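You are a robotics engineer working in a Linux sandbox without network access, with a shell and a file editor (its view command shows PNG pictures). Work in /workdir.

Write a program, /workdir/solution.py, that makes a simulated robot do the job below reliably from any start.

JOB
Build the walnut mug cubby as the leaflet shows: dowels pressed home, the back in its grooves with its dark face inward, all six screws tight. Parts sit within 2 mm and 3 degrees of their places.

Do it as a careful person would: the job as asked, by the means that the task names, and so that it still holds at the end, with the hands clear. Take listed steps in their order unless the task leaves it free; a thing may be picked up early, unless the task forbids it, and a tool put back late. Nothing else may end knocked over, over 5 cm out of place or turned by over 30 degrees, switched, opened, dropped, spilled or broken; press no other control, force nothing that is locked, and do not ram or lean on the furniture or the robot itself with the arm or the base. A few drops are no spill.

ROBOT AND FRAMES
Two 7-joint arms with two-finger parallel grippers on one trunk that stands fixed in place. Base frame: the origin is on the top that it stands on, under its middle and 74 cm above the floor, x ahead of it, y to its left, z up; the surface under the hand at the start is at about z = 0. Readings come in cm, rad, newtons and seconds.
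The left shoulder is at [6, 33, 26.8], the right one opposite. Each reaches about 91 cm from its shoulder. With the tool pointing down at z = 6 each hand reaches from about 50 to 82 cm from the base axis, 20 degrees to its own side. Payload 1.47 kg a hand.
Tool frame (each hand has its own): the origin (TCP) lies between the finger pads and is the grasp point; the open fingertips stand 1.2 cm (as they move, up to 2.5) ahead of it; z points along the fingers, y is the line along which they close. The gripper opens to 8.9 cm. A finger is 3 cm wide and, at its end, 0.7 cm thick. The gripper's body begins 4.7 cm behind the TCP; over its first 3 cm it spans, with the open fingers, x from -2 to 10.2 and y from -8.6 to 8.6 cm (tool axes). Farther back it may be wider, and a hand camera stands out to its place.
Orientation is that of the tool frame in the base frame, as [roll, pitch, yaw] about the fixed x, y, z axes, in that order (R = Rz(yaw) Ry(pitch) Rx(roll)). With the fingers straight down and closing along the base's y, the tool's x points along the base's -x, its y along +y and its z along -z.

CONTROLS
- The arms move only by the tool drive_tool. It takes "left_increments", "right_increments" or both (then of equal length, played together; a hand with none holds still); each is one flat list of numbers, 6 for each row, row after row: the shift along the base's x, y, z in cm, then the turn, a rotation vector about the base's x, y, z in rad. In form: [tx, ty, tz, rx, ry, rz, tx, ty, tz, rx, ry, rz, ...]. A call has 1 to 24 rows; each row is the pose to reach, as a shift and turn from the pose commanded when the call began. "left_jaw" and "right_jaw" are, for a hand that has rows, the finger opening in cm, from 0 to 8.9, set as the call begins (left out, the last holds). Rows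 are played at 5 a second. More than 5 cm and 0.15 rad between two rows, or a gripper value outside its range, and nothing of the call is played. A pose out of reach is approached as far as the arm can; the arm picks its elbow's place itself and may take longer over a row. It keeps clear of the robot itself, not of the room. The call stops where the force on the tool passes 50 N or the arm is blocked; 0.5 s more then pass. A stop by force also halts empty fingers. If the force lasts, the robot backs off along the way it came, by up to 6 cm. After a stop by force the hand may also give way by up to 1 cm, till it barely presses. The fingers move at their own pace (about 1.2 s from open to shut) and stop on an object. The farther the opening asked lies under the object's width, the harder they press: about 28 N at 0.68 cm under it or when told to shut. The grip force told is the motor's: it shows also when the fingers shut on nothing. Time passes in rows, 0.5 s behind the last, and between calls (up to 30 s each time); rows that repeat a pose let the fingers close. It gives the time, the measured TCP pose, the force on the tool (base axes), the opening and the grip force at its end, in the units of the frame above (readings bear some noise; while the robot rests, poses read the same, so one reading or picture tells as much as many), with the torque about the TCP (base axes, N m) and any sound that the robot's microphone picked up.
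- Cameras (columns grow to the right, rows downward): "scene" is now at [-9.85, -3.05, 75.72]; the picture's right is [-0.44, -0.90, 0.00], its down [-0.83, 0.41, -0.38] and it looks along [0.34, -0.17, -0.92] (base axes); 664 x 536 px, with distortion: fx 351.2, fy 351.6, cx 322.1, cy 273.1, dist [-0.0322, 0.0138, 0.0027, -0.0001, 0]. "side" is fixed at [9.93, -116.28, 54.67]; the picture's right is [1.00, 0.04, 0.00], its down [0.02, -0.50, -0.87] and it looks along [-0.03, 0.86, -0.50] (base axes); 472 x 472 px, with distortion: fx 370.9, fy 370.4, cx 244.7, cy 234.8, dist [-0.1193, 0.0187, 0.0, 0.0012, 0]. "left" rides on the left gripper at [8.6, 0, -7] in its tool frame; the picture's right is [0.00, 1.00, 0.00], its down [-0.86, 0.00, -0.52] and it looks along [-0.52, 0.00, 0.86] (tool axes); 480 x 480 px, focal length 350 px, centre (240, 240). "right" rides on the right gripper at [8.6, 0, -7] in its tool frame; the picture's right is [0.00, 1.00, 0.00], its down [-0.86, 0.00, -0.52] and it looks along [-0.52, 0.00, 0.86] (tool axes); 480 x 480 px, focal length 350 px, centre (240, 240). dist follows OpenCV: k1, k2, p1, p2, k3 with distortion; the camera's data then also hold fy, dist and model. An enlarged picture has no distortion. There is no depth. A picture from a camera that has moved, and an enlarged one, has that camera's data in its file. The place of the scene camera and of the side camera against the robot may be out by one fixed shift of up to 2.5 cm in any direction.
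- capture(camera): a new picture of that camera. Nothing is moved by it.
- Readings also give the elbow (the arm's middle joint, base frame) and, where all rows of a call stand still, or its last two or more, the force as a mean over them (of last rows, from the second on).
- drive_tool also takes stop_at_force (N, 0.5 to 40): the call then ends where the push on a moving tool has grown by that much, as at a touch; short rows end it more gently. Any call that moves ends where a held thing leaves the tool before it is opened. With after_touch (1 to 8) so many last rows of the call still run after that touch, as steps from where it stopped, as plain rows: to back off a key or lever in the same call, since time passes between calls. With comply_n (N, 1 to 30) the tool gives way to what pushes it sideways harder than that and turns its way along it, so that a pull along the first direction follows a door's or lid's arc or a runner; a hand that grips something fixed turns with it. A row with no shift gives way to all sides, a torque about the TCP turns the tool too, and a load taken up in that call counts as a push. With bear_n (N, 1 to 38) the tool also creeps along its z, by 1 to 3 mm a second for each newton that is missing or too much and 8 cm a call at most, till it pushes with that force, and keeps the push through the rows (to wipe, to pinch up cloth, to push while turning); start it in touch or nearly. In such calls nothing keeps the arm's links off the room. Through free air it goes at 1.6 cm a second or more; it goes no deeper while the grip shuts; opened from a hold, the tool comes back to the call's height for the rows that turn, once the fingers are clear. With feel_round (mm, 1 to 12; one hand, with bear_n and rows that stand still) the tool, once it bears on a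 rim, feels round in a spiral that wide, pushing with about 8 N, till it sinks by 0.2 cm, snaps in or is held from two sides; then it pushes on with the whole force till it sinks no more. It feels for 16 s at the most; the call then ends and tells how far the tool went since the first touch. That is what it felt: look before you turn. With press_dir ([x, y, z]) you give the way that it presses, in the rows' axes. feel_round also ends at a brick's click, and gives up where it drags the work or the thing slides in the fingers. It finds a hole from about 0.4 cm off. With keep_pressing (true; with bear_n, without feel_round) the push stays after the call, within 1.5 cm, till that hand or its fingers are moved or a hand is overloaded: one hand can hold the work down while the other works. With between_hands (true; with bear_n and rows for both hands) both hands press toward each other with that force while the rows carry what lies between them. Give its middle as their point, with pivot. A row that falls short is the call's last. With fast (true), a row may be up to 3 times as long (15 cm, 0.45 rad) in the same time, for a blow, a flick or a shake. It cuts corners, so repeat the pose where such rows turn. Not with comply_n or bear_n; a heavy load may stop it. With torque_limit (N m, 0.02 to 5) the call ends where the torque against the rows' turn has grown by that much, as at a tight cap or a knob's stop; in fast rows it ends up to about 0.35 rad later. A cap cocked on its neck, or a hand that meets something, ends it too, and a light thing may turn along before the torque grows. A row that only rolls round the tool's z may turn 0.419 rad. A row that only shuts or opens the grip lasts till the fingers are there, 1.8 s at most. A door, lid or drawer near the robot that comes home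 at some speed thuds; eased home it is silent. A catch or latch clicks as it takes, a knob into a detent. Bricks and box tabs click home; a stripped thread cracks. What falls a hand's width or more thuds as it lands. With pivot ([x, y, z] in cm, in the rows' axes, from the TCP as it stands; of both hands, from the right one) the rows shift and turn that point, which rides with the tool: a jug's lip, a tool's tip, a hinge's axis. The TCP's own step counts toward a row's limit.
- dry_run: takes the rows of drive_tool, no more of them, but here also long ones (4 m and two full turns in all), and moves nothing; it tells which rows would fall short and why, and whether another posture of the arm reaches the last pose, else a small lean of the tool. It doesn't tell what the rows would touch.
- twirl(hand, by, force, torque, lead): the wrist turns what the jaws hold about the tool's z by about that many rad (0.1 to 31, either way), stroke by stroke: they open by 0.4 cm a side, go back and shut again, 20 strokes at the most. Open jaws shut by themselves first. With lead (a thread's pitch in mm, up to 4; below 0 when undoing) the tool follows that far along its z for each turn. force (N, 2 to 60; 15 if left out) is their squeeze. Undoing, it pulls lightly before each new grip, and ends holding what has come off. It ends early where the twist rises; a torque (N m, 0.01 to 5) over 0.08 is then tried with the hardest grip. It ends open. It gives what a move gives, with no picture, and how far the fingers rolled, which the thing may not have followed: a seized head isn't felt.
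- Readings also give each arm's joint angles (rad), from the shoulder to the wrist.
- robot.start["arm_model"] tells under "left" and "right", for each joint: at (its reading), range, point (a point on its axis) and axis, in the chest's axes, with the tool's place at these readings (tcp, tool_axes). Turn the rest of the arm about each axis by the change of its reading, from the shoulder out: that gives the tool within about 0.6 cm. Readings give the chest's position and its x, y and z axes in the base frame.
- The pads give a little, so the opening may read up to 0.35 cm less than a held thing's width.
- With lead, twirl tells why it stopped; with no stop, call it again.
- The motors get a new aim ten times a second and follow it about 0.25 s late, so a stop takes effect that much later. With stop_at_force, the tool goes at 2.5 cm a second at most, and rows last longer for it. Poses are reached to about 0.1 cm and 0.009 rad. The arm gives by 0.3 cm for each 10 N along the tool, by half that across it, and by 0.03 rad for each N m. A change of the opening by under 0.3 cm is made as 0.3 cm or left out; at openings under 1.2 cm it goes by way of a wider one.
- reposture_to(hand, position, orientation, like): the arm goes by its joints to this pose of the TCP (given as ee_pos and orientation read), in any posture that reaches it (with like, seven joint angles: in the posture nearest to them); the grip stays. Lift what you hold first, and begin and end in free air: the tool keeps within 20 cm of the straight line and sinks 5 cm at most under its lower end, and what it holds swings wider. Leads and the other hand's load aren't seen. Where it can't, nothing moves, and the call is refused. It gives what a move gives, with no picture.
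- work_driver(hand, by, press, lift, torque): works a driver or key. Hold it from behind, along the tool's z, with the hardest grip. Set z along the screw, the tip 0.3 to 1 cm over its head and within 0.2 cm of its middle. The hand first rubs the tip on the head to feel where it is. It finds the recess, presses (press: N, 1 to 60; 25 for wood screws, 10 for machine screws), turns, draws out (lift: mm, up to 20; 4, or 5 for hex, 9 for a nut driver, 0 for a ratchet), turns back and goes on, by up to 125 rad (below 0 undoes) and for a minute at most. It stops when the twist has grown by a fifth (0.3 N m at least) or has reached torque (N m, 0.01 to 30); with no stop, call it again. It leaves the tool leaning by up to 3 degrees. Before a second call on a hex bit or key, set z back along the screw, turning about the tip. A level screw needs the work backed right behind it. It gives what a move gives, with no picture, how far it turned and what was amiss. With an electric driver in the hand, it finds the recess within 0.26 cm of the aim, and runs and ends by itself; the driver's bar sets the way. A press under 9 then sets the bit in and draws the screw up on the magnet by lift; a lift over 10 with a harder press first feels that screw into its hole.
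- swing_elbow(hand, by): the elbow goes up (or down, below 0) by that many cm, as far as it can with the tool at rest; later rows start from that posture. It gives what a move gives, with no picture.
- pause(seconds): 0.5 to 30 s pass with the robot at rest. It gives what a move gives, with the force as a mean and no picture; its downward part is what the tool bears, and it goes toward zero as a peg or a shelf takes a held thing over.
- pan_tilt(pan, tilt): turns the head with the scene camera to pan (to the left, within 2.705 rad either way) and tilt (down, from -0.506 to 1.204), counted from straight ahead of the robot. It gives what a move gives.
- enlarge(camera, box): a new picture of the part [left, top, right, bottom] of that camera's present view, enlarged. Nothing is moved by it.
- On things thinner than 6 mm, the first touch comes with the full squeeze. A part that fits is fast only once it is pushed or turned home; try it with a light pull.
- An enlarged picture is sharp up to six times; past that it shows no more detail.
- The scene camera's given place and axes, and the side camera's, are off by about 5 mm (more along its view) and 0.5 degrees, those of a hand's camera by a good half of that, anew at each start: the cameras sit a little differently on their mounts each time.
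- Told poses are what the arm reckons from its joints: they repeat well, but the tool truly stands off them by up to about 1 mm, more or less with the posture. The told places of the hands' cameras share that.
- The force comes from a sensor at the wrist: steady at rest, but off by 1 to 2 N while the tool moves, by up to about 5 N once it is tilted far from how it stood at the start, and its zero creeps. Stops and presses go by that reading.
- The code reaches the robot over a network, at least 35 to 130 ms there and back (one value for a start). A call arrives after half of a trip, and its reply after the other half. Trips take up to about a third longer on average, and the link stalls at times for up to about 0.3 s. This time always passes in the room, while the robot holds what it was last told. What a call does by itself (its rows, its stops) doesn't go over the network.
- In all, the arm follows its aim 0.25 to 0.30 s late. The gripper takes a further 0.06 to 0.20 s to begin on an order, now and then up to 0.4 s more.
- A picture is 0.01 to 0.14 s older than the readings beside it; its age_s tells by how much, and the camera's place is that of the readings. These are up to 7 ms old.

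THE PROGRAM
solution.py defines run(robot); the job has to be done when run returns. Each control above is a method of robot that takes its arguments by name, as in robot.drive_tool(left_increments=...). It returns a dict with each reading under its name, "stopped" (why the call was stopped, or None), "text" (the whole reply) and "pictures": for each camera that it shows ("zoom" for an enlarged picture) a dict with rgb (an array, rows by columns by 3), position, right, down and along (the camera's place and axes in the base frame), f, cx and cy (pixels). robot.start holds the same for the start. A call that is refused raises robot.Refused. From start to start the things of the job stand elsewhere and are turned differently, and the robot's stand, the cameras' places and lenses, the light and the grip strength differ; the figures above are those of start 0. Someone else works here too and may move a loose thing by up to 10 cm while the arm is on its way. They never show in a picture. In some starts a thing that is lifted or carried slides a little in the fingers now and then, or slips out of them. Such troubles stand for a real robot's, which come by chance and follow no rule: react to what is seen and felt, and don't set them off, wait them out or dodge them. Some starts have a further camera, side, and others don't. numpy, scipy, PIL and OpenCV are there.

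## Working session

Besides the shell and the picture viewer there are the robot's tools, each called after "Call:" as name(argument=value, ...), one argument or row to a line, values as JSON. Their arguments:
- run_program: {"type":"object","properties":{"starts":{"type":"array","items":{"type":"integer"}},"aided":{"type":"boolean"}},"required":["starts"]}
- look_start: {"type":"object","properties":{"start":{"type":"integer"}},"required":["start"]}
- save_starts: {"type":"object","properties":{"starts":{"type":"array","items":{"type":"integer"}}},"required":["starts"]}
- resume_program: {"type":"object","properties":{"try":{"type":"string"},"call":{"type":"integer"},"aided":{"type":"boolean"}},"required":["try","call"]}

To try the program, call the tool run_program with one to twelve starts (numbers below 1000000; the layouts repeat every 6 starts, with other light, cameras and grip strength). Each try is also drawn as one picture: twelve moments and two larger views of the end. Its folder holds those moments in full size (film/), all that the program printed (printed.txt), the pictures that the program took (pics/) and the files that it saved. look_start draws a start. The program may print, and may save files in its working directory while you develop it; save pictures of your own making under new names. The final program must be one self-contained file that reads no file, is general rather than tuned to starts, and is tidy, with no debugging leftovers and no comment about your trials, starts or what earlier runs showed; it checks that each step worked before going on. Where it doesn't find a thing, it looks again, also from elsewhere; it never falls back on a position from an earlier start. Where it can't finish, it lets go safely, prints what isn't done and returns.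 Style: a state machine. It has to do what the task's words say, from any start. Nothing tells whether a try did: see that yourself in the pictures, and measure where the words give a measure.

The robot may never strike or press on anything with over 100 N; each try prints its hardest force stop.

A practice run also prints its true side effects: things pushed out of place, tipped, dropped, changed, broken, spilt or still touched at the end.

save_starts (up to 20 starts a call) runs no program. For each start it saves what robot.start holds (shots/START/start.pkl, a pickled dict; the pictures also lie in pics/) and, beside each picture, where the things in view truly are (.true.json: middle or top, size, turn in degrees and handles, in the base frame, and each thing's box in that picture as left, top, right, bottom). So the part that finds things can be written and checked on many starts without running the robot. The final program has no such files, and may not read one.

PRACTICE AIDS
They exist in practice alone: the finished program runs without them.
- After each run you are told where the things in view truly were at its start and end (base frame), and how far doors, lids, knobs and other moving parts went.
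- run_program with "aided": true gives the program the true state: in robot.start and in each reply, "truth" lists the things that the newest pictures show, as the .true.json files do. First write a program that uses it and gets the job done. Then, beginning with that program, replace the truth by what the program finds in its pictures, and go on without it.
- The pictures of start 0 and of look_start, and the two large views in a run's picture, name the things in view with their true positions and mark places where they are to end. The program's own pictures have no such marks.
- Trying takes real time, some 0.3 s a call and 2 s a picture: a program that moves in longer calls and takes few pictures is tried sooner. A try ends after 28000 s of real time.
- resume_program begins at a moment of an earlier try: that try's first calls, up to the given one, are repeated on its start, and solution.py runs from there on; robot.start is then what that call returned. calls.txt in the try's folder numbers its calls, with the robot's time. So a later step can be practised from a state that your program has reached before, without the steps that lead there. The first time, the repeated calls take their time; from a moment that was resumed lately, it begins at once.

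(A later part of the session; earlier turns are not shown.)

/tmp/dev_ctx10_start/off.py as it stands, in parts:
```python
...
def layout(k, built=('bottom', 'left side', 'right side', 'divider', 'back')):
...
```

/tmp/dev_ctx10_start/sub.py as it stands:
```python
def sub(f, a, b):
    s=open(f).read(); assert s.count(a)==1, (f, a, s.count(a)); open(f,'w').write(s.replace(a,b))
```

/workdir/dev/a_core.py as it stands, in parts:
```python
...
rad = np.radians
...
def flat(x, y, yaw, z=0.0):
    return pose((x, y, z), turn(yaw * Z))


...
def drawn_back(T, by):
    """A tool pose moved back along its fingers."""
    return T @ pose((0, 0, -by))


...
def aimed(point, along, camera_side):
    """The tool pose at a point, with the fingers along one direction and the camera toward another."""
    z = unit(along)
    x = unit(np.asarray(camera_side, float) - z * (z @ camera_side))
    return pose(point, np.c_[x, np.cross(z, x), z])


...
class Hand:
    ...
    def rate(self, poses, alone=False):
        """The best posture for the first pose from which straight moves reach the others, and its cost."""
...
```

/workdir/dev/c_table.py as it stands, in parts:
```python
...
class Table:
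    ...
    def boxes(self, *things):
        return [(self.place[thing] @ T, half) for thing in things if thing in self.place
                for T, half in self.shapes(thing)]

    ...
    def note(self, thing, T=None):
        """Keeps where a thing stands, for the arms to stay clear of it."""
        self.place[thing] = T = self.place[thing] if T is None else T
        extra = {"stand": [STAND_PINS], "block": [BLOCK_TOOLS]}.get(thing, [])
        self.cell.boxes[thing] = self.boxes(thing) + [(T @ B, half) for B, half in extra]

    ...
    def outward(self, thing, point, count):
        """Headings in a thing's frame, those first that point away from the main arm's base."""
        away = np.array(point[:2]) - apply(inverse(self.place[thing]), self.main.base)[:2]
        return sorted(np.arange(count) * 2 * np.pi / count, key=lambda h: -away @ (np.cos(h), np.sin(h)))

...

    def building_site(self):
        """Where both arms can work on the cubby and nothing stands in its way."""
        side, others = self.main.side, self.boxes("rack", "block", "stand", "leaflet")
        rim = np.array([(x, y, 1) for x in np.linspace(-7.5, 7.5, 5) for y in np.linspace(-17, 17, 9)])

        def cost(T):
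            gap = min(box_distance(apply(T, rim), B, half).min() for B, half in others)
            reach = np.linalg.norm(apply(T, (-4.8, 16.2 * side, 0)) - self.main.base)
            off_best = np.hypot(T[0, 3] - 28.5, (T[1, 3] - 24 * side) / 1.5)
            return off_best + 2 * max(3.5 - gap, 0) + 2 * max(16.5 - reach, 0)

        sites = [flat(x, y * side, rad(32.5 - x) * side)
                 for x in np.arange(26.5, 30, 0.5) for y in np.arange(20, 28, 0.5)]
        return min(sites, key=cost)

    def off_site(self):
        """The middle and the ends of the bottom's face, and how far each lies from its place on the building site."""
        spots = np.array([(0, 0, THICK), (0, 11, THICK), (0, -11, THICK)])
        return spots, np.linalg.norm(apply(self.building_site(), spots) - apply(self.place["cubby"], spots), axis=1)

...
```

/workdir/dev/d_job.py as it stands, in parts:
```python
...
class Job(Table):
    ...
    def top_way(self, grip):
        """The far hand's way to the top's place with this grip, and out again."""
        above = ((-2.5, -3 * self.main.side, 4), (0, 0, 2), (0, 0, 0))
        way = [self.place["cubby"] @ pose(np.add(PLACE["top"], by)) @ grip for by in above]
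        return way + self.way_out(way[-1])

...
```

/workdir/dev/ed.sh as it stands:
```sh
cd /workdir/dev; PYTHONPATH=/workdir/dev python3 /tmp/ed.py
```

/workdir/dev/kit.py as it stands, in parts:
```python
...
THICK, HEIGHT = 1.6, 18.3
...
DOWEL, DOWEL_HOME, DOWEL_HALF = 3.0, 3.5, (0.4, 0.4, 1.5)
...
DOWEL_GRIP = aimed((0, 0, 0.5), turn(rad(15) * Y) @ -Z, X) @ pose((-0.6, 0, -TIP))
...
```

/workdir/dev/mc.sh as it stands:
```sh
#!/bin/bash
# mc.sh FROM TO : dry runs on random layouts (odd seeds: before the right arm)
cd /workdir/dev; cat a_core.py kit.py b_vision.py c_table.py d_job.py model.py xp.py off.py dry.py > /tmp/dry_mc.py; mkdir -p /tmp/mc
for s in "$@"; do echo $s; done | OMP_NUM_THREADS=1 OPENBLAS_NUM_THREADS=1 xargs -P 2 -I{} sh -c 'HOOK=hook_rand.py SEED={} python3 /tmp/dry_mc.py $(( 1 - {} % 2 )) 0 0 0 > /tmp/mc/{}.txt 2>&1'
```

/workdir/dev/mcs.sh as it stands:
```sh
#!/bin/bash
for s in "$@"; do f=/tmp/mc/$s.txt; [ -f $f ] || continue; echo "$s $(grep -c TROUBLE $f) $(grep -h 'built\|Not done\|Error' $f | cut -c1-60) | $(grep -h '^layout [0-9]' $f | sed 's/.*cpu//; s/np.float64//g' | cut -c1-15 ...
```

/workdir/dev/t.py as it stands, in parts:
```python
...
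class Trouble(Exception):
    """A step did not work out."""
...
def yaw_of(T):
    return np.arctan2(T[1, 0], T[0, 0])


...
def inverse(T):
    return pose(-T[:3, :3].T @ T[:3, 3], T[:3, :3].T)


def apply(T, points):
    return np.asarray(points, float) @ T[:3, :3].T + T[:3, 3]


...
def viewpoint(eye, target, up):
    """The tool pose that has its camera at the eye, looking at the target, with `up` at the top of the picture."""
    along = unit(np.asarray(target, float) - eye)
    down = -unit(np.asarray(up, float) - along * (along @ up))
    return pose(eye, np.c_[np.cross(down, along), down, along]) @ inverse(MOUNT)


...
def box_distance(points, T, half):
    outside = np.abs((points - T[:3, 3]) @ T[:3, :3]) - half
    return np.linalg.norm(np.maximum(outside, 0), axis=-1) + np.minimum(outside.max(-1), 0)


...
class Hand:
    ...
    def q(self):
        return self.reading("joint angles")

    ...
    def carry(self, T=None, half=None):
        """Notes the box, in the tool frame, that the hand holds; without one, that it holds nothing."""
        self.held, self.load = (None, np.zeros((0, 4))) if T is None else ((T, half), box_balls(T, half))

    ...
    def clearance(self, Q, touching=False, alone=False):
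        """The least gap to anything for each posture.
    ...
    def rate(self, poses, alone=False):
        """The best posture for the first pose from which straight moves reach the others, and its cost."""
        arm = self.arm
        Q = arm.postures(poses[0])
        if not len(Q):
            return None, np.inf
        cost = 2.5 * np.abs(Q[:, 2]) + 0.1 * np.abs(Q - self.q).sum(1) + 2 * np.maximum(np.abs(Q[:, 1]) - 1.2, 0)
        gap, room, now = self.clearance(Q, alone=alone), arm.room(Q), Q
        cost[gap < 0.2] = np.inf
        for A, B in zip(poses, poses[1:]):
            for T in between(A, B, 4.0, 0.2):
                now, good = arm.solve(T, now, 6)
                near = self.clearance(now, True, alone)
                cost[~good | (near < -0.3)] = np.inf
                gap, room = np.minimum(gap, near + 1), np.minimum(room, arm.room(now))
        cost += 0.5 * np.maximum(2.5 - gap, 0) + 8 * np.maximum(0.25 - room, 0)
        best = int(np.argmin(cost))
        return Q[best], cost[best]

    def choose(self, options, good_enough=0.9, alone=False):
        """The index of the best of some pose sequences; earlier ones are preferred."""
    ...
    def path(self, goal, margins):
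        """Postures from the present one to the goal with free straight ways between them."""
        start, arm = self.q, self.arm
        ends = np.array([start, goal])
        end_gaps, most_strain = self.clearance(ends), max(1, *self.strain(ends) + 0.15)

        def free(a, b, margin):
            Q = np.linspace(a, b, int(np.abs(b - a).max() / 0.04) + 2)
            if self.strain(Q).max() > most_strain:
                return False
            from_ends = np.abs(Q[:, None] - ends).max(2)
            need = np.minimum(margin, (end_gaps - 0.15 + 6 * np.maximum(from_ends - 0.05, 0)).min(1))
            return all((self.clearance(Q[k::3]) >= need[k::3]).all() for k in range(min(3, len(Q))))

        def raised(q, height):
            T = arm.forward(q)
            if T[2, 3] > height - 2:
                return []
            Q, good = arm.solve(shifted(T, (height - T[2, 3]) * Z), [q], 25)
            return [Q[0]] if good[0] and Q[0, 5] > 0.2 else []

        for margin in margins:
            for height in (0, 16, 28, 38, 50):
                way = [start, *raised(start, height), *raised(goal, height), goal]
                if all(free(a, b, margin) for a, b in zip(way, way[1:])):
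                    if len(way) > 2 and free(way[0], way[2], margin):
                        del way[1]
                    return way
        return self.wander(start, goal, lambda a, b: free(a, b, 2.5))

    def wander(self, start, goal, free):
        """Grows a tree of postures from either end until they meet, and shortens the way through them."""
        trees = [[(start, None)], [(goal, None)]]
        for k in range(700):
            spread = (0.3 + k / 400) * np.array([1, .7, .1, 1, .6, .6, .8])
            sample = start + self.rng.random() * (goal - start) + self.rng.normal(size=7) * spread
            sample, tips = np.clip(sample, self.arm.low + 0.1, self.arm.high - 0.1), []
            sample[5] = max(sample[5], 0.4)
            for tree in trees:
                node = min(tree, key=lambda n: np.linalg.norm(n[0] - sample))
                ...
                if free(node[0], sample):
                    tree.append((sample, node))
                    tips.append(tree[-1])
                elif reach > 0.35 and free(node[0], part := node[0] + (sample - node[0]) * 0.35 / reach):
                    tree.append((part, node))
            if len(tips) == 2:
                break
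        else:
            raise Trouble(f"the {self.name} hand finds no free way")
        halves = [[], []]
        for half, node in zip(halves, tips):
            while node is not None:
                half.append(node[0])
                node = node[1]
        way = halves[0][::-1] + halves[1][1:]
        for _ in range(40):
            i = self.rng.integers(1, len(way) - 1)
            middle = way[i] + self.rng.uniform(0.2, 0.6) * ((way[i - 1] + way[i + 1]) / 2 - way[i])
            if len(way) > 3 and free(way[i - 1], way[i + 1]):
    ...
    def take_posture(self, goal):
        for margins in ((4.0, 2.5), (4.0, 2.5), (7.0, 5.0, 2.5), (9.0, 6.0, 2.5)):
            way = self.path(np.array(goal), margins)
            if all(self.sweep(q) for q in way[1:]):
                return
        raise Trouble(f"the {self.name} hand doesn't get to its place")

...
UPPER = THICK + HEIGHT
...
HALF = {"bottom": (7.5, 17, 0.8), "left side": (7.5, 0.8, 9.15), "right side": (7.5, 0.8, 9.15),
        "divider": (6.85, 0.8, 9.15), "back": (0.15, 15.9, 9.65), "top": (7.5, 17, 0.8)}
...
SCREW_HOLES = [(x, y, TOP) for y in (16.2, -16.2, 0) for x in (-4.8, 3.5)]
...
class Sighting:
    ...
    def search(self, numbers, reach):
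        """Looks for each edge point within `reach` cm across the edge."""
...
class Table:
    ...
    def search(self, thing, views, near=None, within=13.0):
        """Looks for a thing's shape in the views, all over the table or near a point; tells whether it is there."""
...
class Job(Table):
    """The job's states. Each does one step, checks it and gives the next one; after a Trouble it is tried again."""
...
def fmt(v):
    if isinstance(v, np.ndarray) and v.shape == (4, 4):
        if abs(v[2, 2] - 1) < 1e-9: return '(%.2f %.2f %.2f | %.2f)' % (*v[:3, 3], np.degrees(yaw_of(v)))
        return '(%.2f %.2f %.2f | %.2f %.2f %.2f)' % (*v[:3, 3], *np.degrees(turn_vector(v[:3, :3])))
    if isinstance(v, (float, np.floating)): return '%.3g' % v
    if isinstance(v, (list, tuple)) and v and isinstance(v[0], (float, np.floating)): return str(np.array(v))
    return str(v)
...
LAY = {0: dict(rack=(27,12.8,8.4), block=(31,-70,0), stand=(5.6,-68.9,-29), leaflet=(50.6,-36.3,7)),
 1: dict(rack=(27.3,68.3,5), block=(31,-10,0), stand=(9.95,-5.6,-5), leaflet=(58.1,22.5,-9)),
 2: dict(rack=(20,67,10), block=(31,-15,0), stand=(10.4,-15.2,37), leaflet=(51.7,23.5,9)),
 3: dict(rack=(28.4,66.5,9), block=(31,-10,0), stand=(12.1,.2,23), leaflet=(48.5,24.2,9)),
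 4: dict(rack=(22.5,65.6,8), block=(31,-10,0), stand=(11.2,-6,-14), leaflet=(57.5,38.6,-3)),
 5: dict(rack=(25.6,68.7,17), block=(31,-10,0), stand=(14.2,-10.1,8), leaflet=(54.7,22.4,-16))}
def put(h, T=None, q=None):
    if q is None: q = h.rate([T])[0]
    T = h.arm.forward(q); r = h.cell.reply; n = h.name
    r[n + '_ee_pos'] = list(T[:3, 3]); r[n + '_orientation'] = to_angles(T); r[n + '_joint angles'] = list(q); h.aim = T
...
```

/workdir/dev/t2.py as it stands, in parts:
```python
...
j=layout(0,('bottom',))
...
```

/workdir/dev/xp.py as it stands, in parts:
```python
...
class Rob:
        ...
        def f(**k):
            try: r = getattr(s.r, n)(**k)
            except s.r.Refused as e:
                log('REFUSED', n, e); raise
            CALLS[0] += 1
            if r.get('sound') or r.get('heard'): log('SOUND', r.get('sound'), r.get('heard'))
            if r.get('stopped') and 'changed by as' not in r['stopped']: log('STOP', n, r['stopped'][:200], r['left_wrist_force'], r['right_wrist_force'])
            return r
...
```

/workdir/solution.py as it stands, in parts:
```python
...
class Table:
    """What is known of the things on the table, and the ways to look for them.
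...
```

```bash
cd /workdir/dev; ./mcs.sh $(seq 21 40); pkill -f xargs; pkill -f dry_mc; cat > /tmp/ed.py <<'EOF'
from sub import sub
sub('c_table.py', '''            reach = np.linalg.norm(apply(T, (-4.8, 16.2 * side, 0)) - self.main.base)
            off_best = np.hypot(T[0, 3] - 28.5, (T[1, 3] - 24 * side) / 1.5)
            return off_best + 2 * max(3.5 - gap, 0) + 2 * max(16.5 - reach, 0)
''', '''            reach = np.linalg.norm(apply(T, SCREW_HOLES)[:, :2] - self.main.base[:2], axis=1).min()
            off_best = np.hypot(T[0, 3] - 28.5, (T[1, 3] - 24 * side) / 1.5)
            return off_best + 2 * max(3.5 - gap, 0) + 2 * max(16.5 - reach, 0)
''')
sub('c_table.py', 'for y in np.arange(20, 28, 0.5)]', 'for y in np.arange(20, 33, 0.5)]')
EOF
./ed.sh; cat >> hook_rand.py <<'EOF'
_cal2=Job.calibrate
def calibrate(s):
    T=s.building_site(); R=np.array([(x, y, 1) for x in np.linspace(-7.5, 7.5, 5) for y in np.linspace(-17, 17, 9)])
    print('SITE',fmt(T),{t:round(min(box_distance(apply(T,R),B,h).min() for B,h in s.boxes(t)),1) for t in ('rack','leaflet','stand','block')})
    if os.environ.get('SITE'): sys.exit()
    return _cal2(s)
Job.calibrate=calibrate; j.pending=j.calibrate
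EOF
SITE=1 ./mc.sh $(seq 1 2 39) 2 4 6 8 10 12; for s in $(seq 1 2 39) 2 4 6 8 10 12; do echo $s $(grep -h "TROUBLE\|SITE" /tmp/mc/$s.txt | sed 's/np.float64//g'); done
```

```text
21 0 The cubby is built. |  129 {} | 
22 0  |  | 
23 0  |  | 
1 SITE (27.50 -24.50 0.00 | -5.00) {'rack': (1.2), 'leaflet': (-0.0), 'stand': (13.3), 'block': (18.4)}
3 SITE (28.50 -24.00 0.00 | -4.00) {'rack': (0.2), 'leaflet': (-1.0), 'stand': (18.2), 'block': (24.0)}
5 SITE (28.50 -24.00 0.00 | -4.00) {'rack': (3.4), 'leaflet': (6.0), 'stand': (27.3), 'block': (19.0)}
7 SITE (28.50 -30.50 0.00 | -4.00) {'rack': (3.5), 'leaflet': (5.2), 'stand': (13.5), 'block': (17.5)}
9 SITE (28.50 -29.50 0.00 | -4.00) {'rack': (3.7), 'leaflet': (7.0), 'stand': (13.1), 'block': (18.5)}
11 SITE (28.50 -25.50 0.00 | -4.00) {'rack': (3.5), 'leaflet': (3.9), 'stand': (24.8), 'block': (17.5)}
13 SITE (28.50 -24.00 0.00 | -4.00) {'rack': (3.8), 'leaflet': (3.5), 'stand': (26.5), 'block': (24.0)}
15 SITE (28.50 -24.00 0.00 | -4.00) {'rack': (3.5), 'leaflet': (9.6), 'stand': (20.6), 'block': (19.0)}
17 SITE (28.50 -24.00 0.00 | -4.00) {'rack': (4.4), 'leaflet': (3.4), 'stand': (17.4), 'block': (19.0)}
19 SITE (28.50 -25.50 0.00 | -4.00) {'rack': (3.5), 'leaflet': (11.7), 'stand': (19.6), 'block': (22.5)}
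21 SITE (28.50 -24.00 0.00 | -4.00) {'rack': (4.5), 'leaflet': (11.8), 'stand': (19.7), 'block': (19.0)}
23 SITE (28.50 -29.00 0.00 | -4.00) {'rack': (3.6), 'leaflet': (7.7), 'stand': (12.5), 'block': (14.0)}
25 SITE (27.50 -30.50 0.00 | -5.00) {'rack': (3.4), 'leaflet': (5.0), 'stand': (8.4), 'block': (12.4)}
27 SITE (29.00 -32.00 0.00 | -3.50) {'rack': (3.5), 'leaflet': (8.8), 'stand': (16.2), 'block': (11.1)}
29 SITE (28.50 -25.50 0.00 | -4.00) {'rack': (3.4), 'leaflet': (11.8), 'stand': (18.3), 'block': (17.5)}
31 SITE (28.50 -26.00 0.00 | -4.00) {'rack': (3.8), 'leaflet': (7.2), 'stand': (15.9), 'block': (17.0)}
33 SITE (28.50 -27.00 0.00 | -4.00) {'rack': (3.5), 'leaflet': (4.8), 'stand': (23.1), 'block': (16.0)}
35 SITE (28.00 -27.00 0.00 | -4.50) {'rack': (3.5), 'leaflet': (7.6), 'stand': (23.9), 'block': (21.0)}
37 SITE (28.50 -25.00 0.00 | -4.00) {'rack': (3.5), 'leaflet': (13.0), 'stand': (20.8), 'block': (18.0)}
39 SITE (27.00 -25.50 0.00 | -5.50) {'rack': (4.6), 'leaflet': (3.0), 'stand': (20.8), 'block': (22.4)}
2 SITE (27.50 24.00 0.00 | 5.00) {'rack': (11.9), 'leaflet': (3.3), 'stand': (3.4), 'block': (7.6)}
4 SITE (28.50 24.00 0.00 | 4.00) {'rack': (18.3), 'leaflet': (12.0), 'stand': (10.7), 'block': (7.4)}
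6 SITE (29.50 23.50 0.00 | 3.00) {'rack': (14.5), 'leaflet': (6.1), 'stand': (3.0), 'block': (11.9)}
8 SITE (28.50 24.00 0.00 | 4.00) {'rack': (13.3), 'leaflet': (12.2), 'stand': (10.5), 'block': (7.4)}
10 SITE (28.00 24.00 0.00 | 4.50) {'rack': (8.8), 'leaflet': (3.8), 'stand': (14.5), 'block': (7.5)}
12 SITE (28.50 24.00 0.00 | 4.00) {'rack': (15.1), 'leaflet': (9.0), 'stand': (15.5), 'block': (12.4)}
```

```bash
cd /workdir/dev; cat > t2.py <<'EOF'
import itertools
part=sys.argv[1]
j=layout(1)
for t in ('rack','leaflet','stand','block','driver'): j.cell.boxes.pop(t,None)
side=1
for x in (24,25.5,27,28.5,30):
  for y in ((20,24,28,32)):
    row=[]
    for a in (-10,-5,0,5,10):
        T=flat(x,y,rad(a))
        if part=='top':
            j.built=['bottom','left side','right side','divider','back']; j.note('cubby',T)
            yaw=rad(a)
            options = [(yy, rad(heading) - side * yaw) for yy in (-9.3, -11.5) for heading in (59, 56, 63)]
            grips = [aimed((-7.1, yy * side, 0), (np.cos(slant), side * np.sin(slant), 0), -X) for yy, slant in options]
            cs=[]
            for g in grips:
                cs.append(j.far.rate(j.top_way(g),True)[1])
                if cs[-1]<2: break
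            row.append('%4.1f(%d)'%(min(cs),np.argmin(cs)))
        else:
            j.built=['bottom']; j.note('cubby',T); h=j.main; worst=0; j.cell.reply['left_opening']=.8
            for hole in [(-4.8,16.2,1.6),(-4.8,0,1.6)]:
                cs=[]
                for hd in j.outward('cubby',hole,12)[:6]:
                    R=T@flat(*hole[:2],hd,THICK+DOWEL/2)@DOWEL_GRIP
                    cs.append(h.rate([drawn_back(R,4),R])[1])
                    if cs[-1]<1.5: break
                worst=max(worst,min(cs))
            row.append('%4.1f/%4.1f'%(worst,np.linalg.norm(apply(T, SCREW_HOLES)[:, :2] - h.base[:2], axis=1).min()))
    print(x,y,' '.join(row),flush=True)
EOF
cat t.sh; cat a_core.py kit.py b_vision.py c_table.py d_job.py model.py xp.py off.py t2.py > /tmp/tt.py; export OMP_NUM_THREADS=1 OPENBLAS_NUM_THREADS=1; python3 /tmp/tt.py top > /tmp/top.txt 2>&1 & python3 /tmp/tt.py dowel > /tmp/dow.txt 2>&1; wait; echo "yaw -10 -5 0 5 10"; paste /tmp/top.txt /tmp/dow.txt
```

```text
#!/bin/bash
cd /workdir/dev; cat a_core.py kit.py b_vision.py c_table.py d_job.py model.py xp.py off.py "${1:-t2.py}" > t.py; shift; python3 t.py "$@"
yaw -10 -5 0 5 10
24 20  inf(0)  inf(0)  inf(0)  inf(0)  inf(0)	24 20  0.5/16.5  0.7/15.1  inf/13.6  inf/12.1  inf/10.7
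24 24  inf(0)  inf(0)  1.8(2)  1.8(0)  1.3(0)	24 24  0.6/15.6  0.5/15.8  0.6/15.0  inf/13.6  inf/12.1
24 28  inf(0)  inf(0)  3.0(5)  1.8(2)  1.4(2)	24 28  1.9/13.9  1.9/14.0  1.9/14.1  0.9/14.3  0.8/14.5
24 32  inf(0)  inf(0)  inf(0)  inf(0)  1.6(5)	24 32  inf/13.3  inf/13.2  inf/13.3  inf/13.3  inf/13.4
25.5 20  inf(0)  inf(0)  inf(0)  2.1(2)  1.9(0)	25.5 20  0.5/18.0  0.5/16.5  0.7/15.1  inf/13.6  inf/12.2
25.5 24  inf(0)  1.8(5)  1.6(0)  1.2(0)  1.0(0)	25.5 24  0.5/16.9  0.5/17.1  0.5/16.4  0.7/14.9  inf/13.4
25.5 28  inf(0)  1.9(5)  1.9(2)  1.4(2)  1.5(0)	25.5 28  0.6/15.4  0.6/15.4  0.6/15.5  0.5/15.7  0.5/15.7
25.5 32  inf(0)  inf(0)  inf(0)  1.7(5)  1.6(2)	25.5 32  0.8/14.8  0.7/14.7  0.7/14.7  0.8/14.8  0.8/14.9
27 20  1.9(1)  1.8(1)  1.8(0)  1.4(0)  1.2(0)	27 20  0.5/19.5  0.5/18.0  0.5/16.5  0.7/15.1  inf/13.6
27 24  1.9(3)  1.7(0)  1.4(0)  1.2(0)  1.0(0)	27 24  0.5/18.2  0.5/18.4  0.5/17.7  0.5/16.3  0.7/14.8
27 28  inf(0)  1.8(5)  1.6(2)  1.4(0)  1.0(0)	27 28  0.5/16.8  0.5/16.9  0.5/17.0  0.5/17.1  0.5/16.8
27 32  inf(0)  inf(0)  1.8(5)  1.5(2)  1.4(2)	27 32  0.5/16.3  0.5/16.2  0.5/16.2  0.5/16.3  0.5/16.4
28.5 20  1.8(1)  1.7(0)  1.5(0)  1.3(0)  1.8(0)	28.5 20  0.5/20.9  0.5/19.5  0.5/18.0  0.5/16.5  0.6/15.1
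28.5 24  1.8(3)  1.7(0)  1.4(0)  1.2(0)  1.2(0)	28.5 24  0.5/19.6  0.5/19.7  0.5/19.1  0.5/17.6  0.5/16.2
28.5 28  inf(0)  1.6(3)  1.5(0)  1.1(0)  0.9(0)	28.5 28  0.5/18.3  0.5/18.3  0.5/18.4  0.5/18.5  0.5/18.1
28.5 32  inf(0)  1.8(5)  1.7(2)  1.7(0)  1.3(0)	28.5 32  0.5/17.8  0.5/17.7  0.5/17.7  0.5/17.8  0.5/17.9
30 20  1.8(1)  1.7(0)  1.9(0)  1.0(1)  1.3(1)	30 20  0.5/22.4  0.5/20.9  0.5/19.5  0.5/18.0  0.5/16.6
30 24  1.8(1)  1.7(0)  1.4(0)  1.6(0)  1.9(0)	30 24  0.5/20.9  0.5/21.1  0.5/20.5  0.5/19.0  0.5/17.6
30 28  1.8(3)  1.7(0)  1.4(0)  1.1(0)  1.3(0)	30 28  0.5/19.7  0.5/19.8  0.5/19.9  0.5/20.0  0.5/19.3
30 32  inf(0)  1.9(3)  1.6(0)  1.1(0)  0.9(0)	30 32  0.5/19.3  0.5/19.2  0.5/19.2  0.5/19.3  0.5/19.4
```

```bash
cd /workdir/dev; python3 - <<'EOF'
s=open('c_table.py').read()
a=s.index('    def building_site(self):'); b=s.index('    def off_site(self):')
new='''    def building_site(self):
        """Where both arms can work on the cubby and nothing stands in its way.

        Near the mast and far from the middle, its front is turned more toward the far arm, which lays the top."""
        x, y, twist = np.mgrid[25.5:30:0.5, 20:33:0.5, -6:5:2].reshape(3, -1)
        yaw = rad(32.5 - x + 0.5 * np.maximum(y - 26, 0) + twist)
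        sites = [flat(*site) for site in np.c_[x, y * self.main.side, yaw * self.main.side]]
        rim = np.mgrid[-7.5:7.5:5j, -17:17:9j, 1:2].reshape(3, -1).T
        rims, holes = (np.array([apply(T, points) for T in sites]) for points in (rim, SCREW_HOLES))
        gap = np.min([box_distance(rims, *box) for box in self.boxes("rack", "block", "stand", "leaflet")], (0, 2))
        reach = np.linalg.norm((holes - self.main.base)[..., :2], axis=2).min(1)
        wants = np.maximum([3.5 - gap, 2 - gap, 16.5 - reach], 0)
        return sites[np.argmin(np.hypot(x - 28.5, (y - 24) / 1.5) + 0.4 * np.abs(twist) + (2, 6, 2) @ wants)]

'''
open('c_table.py','w').write(s[:a]+new+s[b:])
EOF
cat > t2.py <<'EOF'
for k in range(6):
    j=layout(k,('bottom',)); t=time.time(); print(k,fmt(j.building_site()),round(time.time()-t,2))
EOF
./t.sh t2.py; grep -h " site " /workdir/runs/080_start{102,103,104,105,106,101}/log.txt | cut -c1-60 | awk '{$1="";$2="";print}' | cut -c1-40 | uniq
SITE=1 ./mc.sh $(seq 1 2 39) 2 4 6 8 10 12; for s in $(seq 1 2 39) 2 4 6 8 10 12; do echo $s $(grep -h "TROUBLE\|SITE" /tmp/mc/$s.txt | sed 's/np.float64//g'); done
```

```text
0 (27.00 -25.00 0.00 | -5.50) 0.26
1 (28.50 24.00 0.00 | 4.00) 0.34
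2 (28.50 24.00 0.00 | 4.00) 0.27
3 (26.50 26.00 0.00 | 6.00) 0.31
4 (28.50 24.00 0.00 | 4.00) 0.3
5 (28.00 24.00 0.00 | 4.50) 0.31
  site (27.50 -23.50 0.00 | -5.00) cubby
  site (28.50 24.00 0.00 | 4.00) cubby (
  site (27.00 25.00 0.00 | 5.50) cubby (
  site (28.50 24.00 0.00 | 4.00) cubby (
1 SITE (25.50 -25.00 0.00 | -1.00) {'rack': (2.3), 'leaflet': (2.2), 'stand': (11.9), 'block': (18.4)}
3 SITE (25.50 -25.00 0.00 | -1.00) {'rack': (1.0), 'leaflet': (1.0), 'stand': (15.9), 'block': (23.4)}
5 SITE (28.50 -24.00 0.00 | -4.00) {'rack': (3.4), 'leaflet': (6.0), 'stand': (27.3), 'block': (19.0)}
7 SITE (29.50 -30.50 0.00 | -5.25) {'rack': (3.4), 'leaflet': (4.5), 'stand': (14.1), 'block': (17.4)}
9 SITE (28.50 -29.50 0.00 | -5.75) {'rack': (3.7), 'leaflet': (7.2), 'stand': (12.9), 'block': (18.3)}
11 SITE (28.50 -25.50 0.00 | -4.00) {'rack': (3.5), 'leaflet': (3.9), 'stand': (24.8), 'block': (17.5)}
13 SITE (28.50 -24.00 0.00 | -4.00) {'rack': (3.8), 'leaflet': (3.5), 'stand': (26.5), 'block': (24.0)}
15 SITE (28.50 -24.00 0.00 | -4.00) {'rack': (3.5), 'leaflet': (9.6), 'stand': (20.6), 'block': (19.0)}
17 SITE (28.50 -24.00 0.00 | -4.00) {'rack': (4.4), 'leaflet': (3.4), 'stand': (17.4), 'block': (19.0)}
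19 SITE (28.50 -25.50 0.00 | -4.00) {'rack': (3.5), 'leaflet': (11.7), 'stand': (19.6), 'block': (22.5)}
21 SITE (28.50 -24.00 0.00 | -4.00) {'rack': (4.5), 'leaflet': (11.8), 'stand': (19.7), 'block': (19.0)}
23 SITE (28.50 -29.00 0.00 | -5.50) {'rack': (3.5), 'leaflet': (7.4), 'stand': (12.4), 'block': (13.9)}
25 SITE (28.50 -31.50 0.00 | -6.75) {'rack': (3.7), 'leaflet': (4.3), 'stand': (7.9), 'block': (11.2)}
27 SITE (29.50 -32.00 0.00 | -6.00) {'rack': (3.5), 'leaflet': (7.6), 'stand': (16.3), 'block': (10.8)}
29 SITE (28.50 -25.50 0.00 | -4.00) {'rack': (3.4), 'leaflet': (11.8), 'stand': (18.3), 'block': (17.5)}
31 SITE (28.50 -26.00 0.00 | -4.00) {'rack': (3.8), 'leaflet': (7.2), 'stand': (15.9), 'block': (17.0)}
33 SITE (28.00 -27.00 0.00 | -5.00) {'rack': (3.4), 'leaflet': (5.1), 'stand': (22.9), 'block': (15.9)}
35 SITE (27.50 -27.00 0.00 | -5.50) {'rack': (3.5), 'leaflet': (8.3), 'stand': (23.8), 'block': (20.9)}
37 SITE (28.50 -25.00 0.00 | -4.00) {'rack': (3.5), 'leaflet': (13.0), 'stand': (20.8), 'block': (18.0)}
39 SITE (27.00 -25.50 0.00 | -5.50) {'rack': (4.6), 'leaflet': (3.0), 'stand': (20.8), 'block': (22.4)}
2 SITE (28.00 24.00 0.00 | 2.50) {'rack': (11.8), 'leaflet': (3.5), 'stand': (3.4), 'block': (7.5)}
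4 SITE (28.50 24.00 0.00 | 4.00) {'rack': (18.3), 'leaflet': (12.0), 'stand': (10.7), 'block': (7.4)}
6 SITE (29.50 24.00 0.00 | 5.00) {'rack': (13.9), 'leaflet': (5.6), 'stand': (3.5), 'block': (12.2)}
8 SITE (28.50 24.00 0.00 | 4.00) {'rack': (13.3), 'leaflet': (12.2), 'stand': (10.5), 'block': (7.4)}
10 SITE (28.00 24.00 0.00 | 4.50) {'rack': (8.8), 'leaflet': (3.8), 'stand': (14.5), 'block': (7.5)}
12 SITE (28.50 24.00 0.00 | 4.00) {'rack': (15.1), 'leaflet': (9.0), 'stand': (15.5), 'block': (12.4)}
```

```bash
cd /workdir/dev; timeout 575 ./mc.sh 1 3 7 9 23 25 27 33; ./mcs.sh 1 3 7 9 23 25 27 33
```

```text
1 0 The cubby is built. |  120 {} | 
3 0 The cubby is built. |  127 {'lay_top': ((0.8), 'left')} | 
7 0 The cubby is built. |  117 {} | 
9 0 The cubby is built. |  117 {} | 
23 0 The cubby is built. |  121 {} | 
25 6 Not done: 0 dowels and 6 screws; boards not in place: top. |  288 {} |  6 TROUBLE lay_top the right hand finds no free way None;
27 0  |  | 
33 0  |  | 
```

```bash
cd /workdir/dev; head -8 /tmp/mc/25.txt | cut -c1-200; sleep 45; ./mcs.sh 27 33; cat > t2.py <<'EOF'
exec(open('/tmp/lay25.py').read())
EOF
python3 - <<'EOF'
import re
l=open('/tmp/mc/25.txt').read().splitlines()
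d=re.search(r'\{.*\}',l[0]).group(0); c=[x for x in l if x.startswith('cubby')][0]
x,y,z,a=map(float,re.findall(r'-?[\d.]+',c))
open('/tmp/lay25.py','w').write(f'''
LAY[0]={d}
j=layout(0); j.note('cubby',flat({x},{y},rad({a}))); j.part='top'
side,yaw=j.main.side,yaw_of(j.place['cubby'])
options = [(y, rad(heading) - side * yaw) for y in (-9.3, -11.5) for heading in (59, 56, 63)]
grips = [aimed((-7.1, y * side, 0), (np.cos(slant), side * np.sin(slant), 0), -X) for y, slant in options]
best = j.far.choose([j.top_way(grip) for grip in grips], 2.0, alone=True); print(best)
h=j.main; away=np.array((24,8*h.side,47)); put(h,aimed(h.base+away,-Z,away)); print(h.q.round(2))
j.far.carry(inverse(grips[best]),HALF['top']); j.cell.reply['left_opening']=1.6
way=j.top_way(grips[best]); q,c=j.far.rate(way); print(q.round(2),c); put(j.far,q=q)
T = j.place["cubby"] @ np.diag((1, j.main.side, 1, 1))
print('main gap now',h.clearance([h.q]))
for eye,up in [((4, 2, 55), X), ((4, 4, 55), Y),((8,4,55),X),((4,8,55),X),((4,4,55),-Y),((4,2,55),X+Y),((4,2,55),X-Y),((4,6,58),X)]:
    V=viewpoint(apply(T, eye), apply(T, (0,-1,UPPER)), T[:3, :3] @ up); q,c=h.rate([V]); g=h.clearance([q])
    try: n=len(h.path(q,(4,2.5)))
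    except Trouble: n=None
    print(eye,up,q.round(2),round(c,2),g.round(1),n)
''')
EOF
./t.sh t2.py
```

```text
layout {'rack': [27.6, 5.5, 10.8], 'stand': [11.0, -62.6, -18.6], 'leaflet': [52.0, -32.2, -12.3], 'block': [31, -70, 0]} (23.73 -31.43 0.00 | 0.16)
SITE (28.50 -31.50 0.00 | -6.75) {'rack': np.float64(3.7), 'leaflet': np.float64(4.3), 'stand': np.float64(7.9), 'block': np.float64(11.2)}
cubby (28.72 -31.36 0.00 | -8.88)
   top grip 0 [-9.3    0.875]
   top (3.5, 0, 1.6) lay_top: the right hand finds no free way
   TROUBLE lay_top the right hand finds no free way None
   slow lay_top top 28
   top (3.5, 0, 1.6) lay_top: the right hand finds no free way
27 0  |  | 
33 0  |  | 
0
[-0.32 -0.61  0.    1.87 -0.    1.88  0.  ]
[ 1.43 -0.06  0.    2.62 -2.67  1.04  1.32] 1.6667380671359975
main gap now [2.116]
(4, 2, 55) [1. 0. 0.] [ 0.03 -1.13  0.    2.31 -0.    1.53  0.2 ] 0.39 [2.1] None
(4, 4, 55) [0. 1. 0.] [ 0.4  -0.43  0.    1.8  -0.32  2.06  2.  ] 0.35 [4.1] None
(8, 4, 55) [1. 0. 0.] [-0.21 -0.95  0.    2.19  0.15  1.58 -0.  ] 0.43 [1.9] None
(4, 8, 55) [1. 0. 0.] [-0.68 -1.1   0.    2.28  0.42  1.67 -0.37] 0.7 [1.5] 2
(4, 4, 55) [-0. -1. -0.] [-0.77 -0.47  0.    1.95  0.57  2.09 -1.97] 0.65 [1.9] 4
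(4, 2, 55) [1. 1. 0.] [ 0.6  -0.8   0.    2.1  -0.42  1.83  1.42] 0.32 [5.6] None
(4, 2, 55) [ 1. -1.  0.] [-0.75 -0.92  0.    2.21  0.56  1.83 -1.19] 0.53 [2.] 4
(4, 6, 58) [1. 0. 0.] [-0.44 -1.07  0.    2.19  0.28  1.63 -0.18] 0.32 [2.2] 3
```

```bash
cd /workdir/dev; cat > /tmp/ed.py <<'EOF'
from sub import sub
sub('a_core.py', '''                    return way
        return self.wander(start, goal, lambda a, b: free(a, b, 2.5))
''', '''                    return way
            if margin < 3 and (way := self.wander(start, goal, lambda a, b: free(a, b, margin))):
                return way
        raise Trouble(f"the {self.name} hand finds no free way")
''')
sub('a_core.py', '''        for margin in margins:
            for height in''', '''        for margin in (*margins, 2.5, 1.5):
            for height in''')
sub('a_core.py', '''        else:
            raise Trouble(f"the {self.name} hand finds no free way")
        halves''', '''        else:
            return None
        halves''')
sub('a_core.py', 'for margins in ((4.0, 2.5), (4.0, 2.5), (7.0, 5.0, 2.5), (9.0, 6.0, 2.5)):', 'for margins in ((4.0,), (4.0,), (7.0, 5.0), (9.0, 6.0)):')
sub('a_core.py', '''"""Postures from the present one to the goal with free straight ways between them."""''', '''"""Postures from the present one to the goal with free straight ways between them, by wide margins if it can."""''')
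sub('a_core.py', '''"""Grows a tree of postures from either end until they meet, and shortens the way through them."""''', '''"""Grows a tree of postures from either end until they meet; gives a short way through them, or None."""''')
EOF
./ed.sh; grep -n "\.path(" *.py | grep -v "^t.py\|^t[0-9]"; (./mc.sh 25 27 33 39 22 $(seq 24 2 40) $(seq 41 70) > /dev/null 2>&1 &); sleep 570;  ./mcs.sh 25 27 33 39 22 $(seq 24 2 40)
```

```text
a_core.py:450:            way = self.path(np.array(goal), margins)
25 0 The cubby is built. |  132 {} | 
27 0 The cubby is built. |  142 {} | 
33 0 The cubby is built. |  111 {} | 
39 0 The cubby is built. |  108 {} | 
22 0 The cubby is built. |  103 {} | 
24 0 The cubby is built. |  102 {'lay_top': ((0.8), 'right'), 'true_top': ((0.8), 'left')} | 
26 0 The cubby is built. |  103 {} | 
28 0 The cubby is built. |  97 {} | 
30 0 The cubby is built. |  105 {} | 
32 0 The cubby is built. |  99 {} | 
34 0  |  | 
36 0  |  | 
```

```bash
cd /workdir/dev; sed -n '1,/^class Sighting/p' b_vision.py
```

```text
# ---------------------------------------------------------------- seeing

class View:
    """A picture of a hand's camera, with the camera's pose and the tool's. Colours count from the table's."""

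    def __init__(self, picture, camera_error, table_colour, opening):
        axes = nearest_rotation(np.c_[picture["right"], picture["down"], picture["along"]])
        self.picture, self.told = picture, pose(picture["position"], axes)
        self.T, self.tool = self.told @ camera_error, self.told @ inverse(MOUNT)
        self.f, self.centre = picture["f"], np.array([picture["cx"], picture["cy"]], float)
        self.rgb = cv2.GaussianBlur(np.asarray(picture["rgb"], np.float32), (0, 0), 0.8)
        self.size = np.array(self.rgb.shape[1::-1])
        colour = self.rgb / table_colour * np.mean(table_colour) + 12
        self.grey = colour.mean(2)
        self.red, self.yellow = np.moveaxis(np.log(colour[..., :2] / colour[..., 1:]), 2, 0)
        self.unwooden, self.unyellow = np.moveaxis(np.diff(colour) * (2.5, 1), 2, 0)
        reach = TIP - 1.3 * (opening / WIDE_OPEN) ** 2
        self.fingers = [(self.tool @ pose((0, s * (opening / 2 + 0.8), reach - 4)), (1.8, 0.95, 4.2)) for s in (-1, 1)]

    def pixels(self, in_camera):
        return self.centre + self.f * in_camera[..., :2] / np.maximum(in_camera[..., 2:], 0.1)

    def project(self, points):
        return self.pixels(apply(inverse(self.T), points))

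    def inside(self, pixels, border=3):
        return ((pixels > border) & (pixels < self.size - 1 - border)).all(-1)

    def at_height(self, pixels, z):
        rays = np.concatenate([(pixels - self.centre) / self.f, np.ones(np.shape(pixels)[:-1] + (1,))], -1)
        rays = rays @ self.T[:3, :3].T
        return self.T[:3, 3] + rays * ((z - self.T[2, 3]) / np.minimum(rays[..., 2], -1e-3))[..., None]

    def meets(self, points, boxes):
        """How far before each point, in cm, the line of sight through it first meets one of the boxes."""
        before = np.full(len(points), -np.inf)
        for T, half in boxes:
            eye = apply(inverse(T), self.T[:3, 3])
            ray = apply(inverse(T), points) - eye + 1e-9
            a, b = (np.negative(half) - eye) / ray, (np.array(half) - eye) / ray
            enter, leave = np.minimum(a, b).max(-1), np.maximum(a, b).min(-1)
            hit = (enter < leave) & (leave > 0)
            before = np.maximum(before, np.where(hit, (1 - enter) * np.linalg.norm(ray, axis=-1), -np.inf))
        return before

    def sees(self, points, boxes=()):
        """Which points lie in the picture and are hidden neither by the fingers nor by these boxes."""
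        return self.inside(self.project(points)) & (self.meets(points, [*self.fingers, *boxes]) < 0.25)


def table_colour(views):
    """The commonest colour in the middle of the table."""
    points = np.mgrid[0:60, -36:36, 0:1].reshape(3, -1).T.astype(float)
    colours = np.concatenate([view.rgb[tuple(view.project(points[view.sees(points)]).astype(int).T[::-1])]
                              for view in views])
    colours = np.log(colours + 1)
    middle = np.median(colours, 0)
    for spread in (0.3, 0.15, 0.08):
        off = colours - middle
        middle = colours[np.abs(off - 0.7 * off.mean(1, keepdims=True)).max(1) < spread].mean(0)
    return np.exp(middle)


def corners(T, half):
    return apply(T, np.mgrid[-1:2:2, -1:2:2, -1:2:2].reshape(3, -1).T * half)


def is_wood(view):
    return view.red > 0.1


def is_pale_wood(view):
    return (view.red > 0.08) & (view.yellow > 0.08) & (view.grey > 0.4 * np.percentile(view.grey, 70))


def is_yellow(view):
    return view.yellow > 0.65


def is_not_table(view):
    tint = np.hypot(cv2.blur(view.red, (5, 5)), cv2.blur(view.yellow, (5, 5)))
    return ndimage.binary_closing(tint > 0.035, np.ones((3, 3)), 4, border_value=1)


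# For each thing: its colour, the bounds of x and y, the turns and the spacing to try, and the least score to accept.
SEARCH = {"rack": (is_wood, (10, -90), (50, 90), range(-36, 37, 12), 5.0, 0.65),
          "cubby": (is_wood, (10, -70), (50, 70), (-30, 0, 30), 4.0, 0.7),
          "driver": (is_yellow, (0, -95), (60, 95), (0,), 2.5, 0.35),
          "block": (is_wood, (0, -95), (60, 95), range(-60, 91, 30), 2.5, 0.55),
          "stand": (is_pale_wood, (-3, -95), (50, 95), range(-60, 91, 30), 2.5, 0.6),
          "leaflet": (is_not_table, (38, -60), (72, 60), (-20, 0, 20), 6.0, 0.3)}


class Silhouettes:
    """Finds where on the table a thing stands by laying its shape over the patches of its colour."""

    SHRINK = 3

    def __init__(self, views, colour, solids, hiders=()):
        self.views, self.solids = views, [np.array(solid, float) for solid in solids]
        self.middle = np.concatenate(self.solids).mean(0)
        self.masks = [cv2.resize(colour(view).astype(np.float32), tuple(view.size // self.SHRINK),
                                 interpolation=cv2.INTER_AREA) for view in views]
        self.clear = [1 - self.draw(view, [corners(*box) for box in (*view.fingers, *hiders)]) for view in views]

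    def draw(self, view, solids):
        canvas = np.zeros(view.size[::-1] // self.SHRINK, np.uint8)
        for solid in solids:
            outline = cv2.convexHull(np.clip((view.project(solid) / self.SHRINK - 0.5) * 8, -3e4, 3e4).astype(np.int32))
            cv2.fillConvexPoly(canvas, outline, 1, shift=3)
        return canvas

    def score(self, place):
        """The share of the colour inside the shape, less its share in a band around it."""
        T, sums = flat(*place), np.zeros(4)
        solids = [apply(T, solid) for solid in self.solids]
        for view, mask, clear in zip(self.views, self.masks, self.clear):
            if view.inside(view.project(apply(T, self.middle)), -0.25 * view.size[0]):
                shape = self.draw(view, solids)
                band = (cv2.dilate(shape, np.ones((7, 7))) - shape) & clear
                shape &= clear
                sums += np.ravel([np.multiply((cv2.mean(mask, part)[0], 1), part.sum()) for part in (shape, band)])
        return sums[0] / (sums[1] + 15) - (sums[2] + 10) / (sums[3] + 20)

    def find(self, low, high, yaws, spacing):
        """The best pose with x and y between these bounds, and its score."""
        grid = np.mgrid[low[0]:high[0]:spacing, low[1]:high[1]:spacing, 0:1].reshape(3, -1).T
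        probes = grid + (0, 0, self.middle[2])
        hits, misses = np.zeros((2, len(grid)))
        for view, mask in zip(self.views, self.masks):
            seen = view.sees(probes)
            on = sample(cv2.dilate(mask, np.ones((3, 3))), view.project(probes) / self.SHRINK) > 0.5
            hits, misses = hits + (seen & on), misses + (seen & ~on)
        places = [(x, y, yaw) for x, y, _ in grid[hits > 2 * misses] for yaw in yaws]
        if not places:
            return None, 0.0
        best = [self.climb(np.array(place), spacing / 2) for place in sorted(places, key=self.score)[-3:]]
        score, place = max(best, key=lambda found: found[0])
        return flat(*place), score

    def climb(self, place, step):
        score, size = self.score(place), np.linalg.norm(np.ptp(np.concatenate(self.solids), axis=0)[:2]) / 2
        while step > 0.15:
            tries = place + step * np.mgrid[-1:2, -1:2, -1:2].reshape(3, -1).T * (1, 1, 1 / size)
            scores = [self.score(p) for p in tries]
            if max(scores) > score:
                score, place = max(scores), tries[int(np.argmax(scores))]
            else:
                step /= 2
        return score, place


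def sample(image, pixels):
    return ndimage.map_coordinates(image, [pixels[..., 1] - 0.5, pixels[..., 0] - 0.5], order=1, mode="nearest")


RING = 16


def box_outline(T, half, eye, rounding, spacing=0.4):
    """Rows (point, direction, way out) along the rounded edges of a box that bound it as seen from the eye."""
    facing, core = apply(inverse(T), eye), np.array(half) - rounding
    rows = [np.zeros((0, 3, 3))]
    for axis in range(3):
        a, b = (axis + 1) % 3, (axis + 2) % 3
        reach = max(core[axis] - 0.18, 0)
        for sa, sb in ((1, 1), (1, -1), (-1, 1), (-1, -1)):
            first, second = sa * facing[a] > core[a], sb * facing[b] > core[b]
            if first != second:
                edge = np.zeros((max(int(2 * reach / spacing) + 1, 8 * (reach > 0)), 3, 3))
                edge[:, 0, axis], edge[:, 1, axis] = np.linspace(-reach, reach, len(edge)), 1
                edge[:, 0, a], edge[:, 0, b] = sa * core[a], sb * core[b]
                out = unit(np.cross(edge[0, 1], edge[0, 0] - facing))
                edge[:, 2] = out * np.sign(sa * out[a] + sb * out[b])
                edge[:, 0] += rounding * edge[:, 2]
                rows.append(edge)
    rows = np.concatenate(rows) @ T[:3, :3].T
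    rows[:, 0] += T[:3, 3]
    return rows


def ring_outline(centres, radius):
    """The same for level circles."""
    angles = np.linspace(0, 2 * np.pi, RING, endpoint=False)
    out = np.c_[np.cos(angles), np.sin(angles), 0 * angles]
    rows = [np.stack([c + radius * out, np.cross(Z, out), out], 1) for c in np.reshape(centres, (-1, 3))]
    return np.concatenate([np.zeros((0, 3, 3)), *rows])


class Sighting:
```

```bash
cd /workdir/dev; cat > e3.py <<'EOF'


# dev: build on an unusual but allowed site, as another layout might force
_SITE = []
def _site(self):
    if not _SITE:
        rng = np.random.default_rng(int(np.asarray(self.cell.robot.start["pictures"]["left"]["rgb"]).sum()))
        x, y, twist = np.mgrid[25.5:30:0.5, 20:33:0.5, -6:5:2].reshape(3, -1)
        yaw = rad(32.5 - x + 0.5 * np.maximum(y - 26, 0) + twist)
        sites = [flat(*site) for site in np.c_[x, y * self.main.side, yaw * self.main.side]]
        rim = np.mgrid[-7.5:7.5:5j, -17:17:9j, 1:2].reshape(3, -1).T
        rims, holes = (np.array([apply(T, points) for T in sites]) for points in (rim, SCREW_HOLES))
        gap = np.min([box_distance(rims, *box) for box in self.boxes("rack", "block", "stand", "leaflet")], (0, 2))
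        reach = np.linalg.norm((holes - self.main.base)[..., :2], axis=2).min(1)
        far_out = (y >= 28.5) & (twist == 0) & (x >= 27)
        skew = (x <= 27) & (twist <= -4) & (y >= 23) & (y <= 27)
        ok = (gap > 2.5) & (reach > 16) & (far_out if self.main.side < 0 or rng.random() < 0.4 else skew)
        _SITE.append(sites[rng.choice(np.flatnonzero(ok))] if ok.any() else _usual(self))
        print("site", fmt(_SITE[0]))
    return _SITE[0]
_usual = Table.building_site
Table.building_site = _site
EOF
cat mk.sh; ./mk.sh e3.py; tail -5 /workdir/solution.py; ./mcs.sh $(seq 34 2 40) $(seq 41 70)
```

```text
#!/bin/bash
cd /workdir/dev; cat a_core.py kit.py b_vision.py c_table.py d_job.py model.py xp.py "$@" > /workdir/solution.py
        _SITE.append(sites[rng.choice(np.flatnonzero(ok))] if ok.any() else _usual(self))
        print("site", fmt(_SITE[0]))
    return _SITE[0]
_usual = Table.building_site
Table.building_site = _site
34 0  |  | 
36 0  |  | 
```

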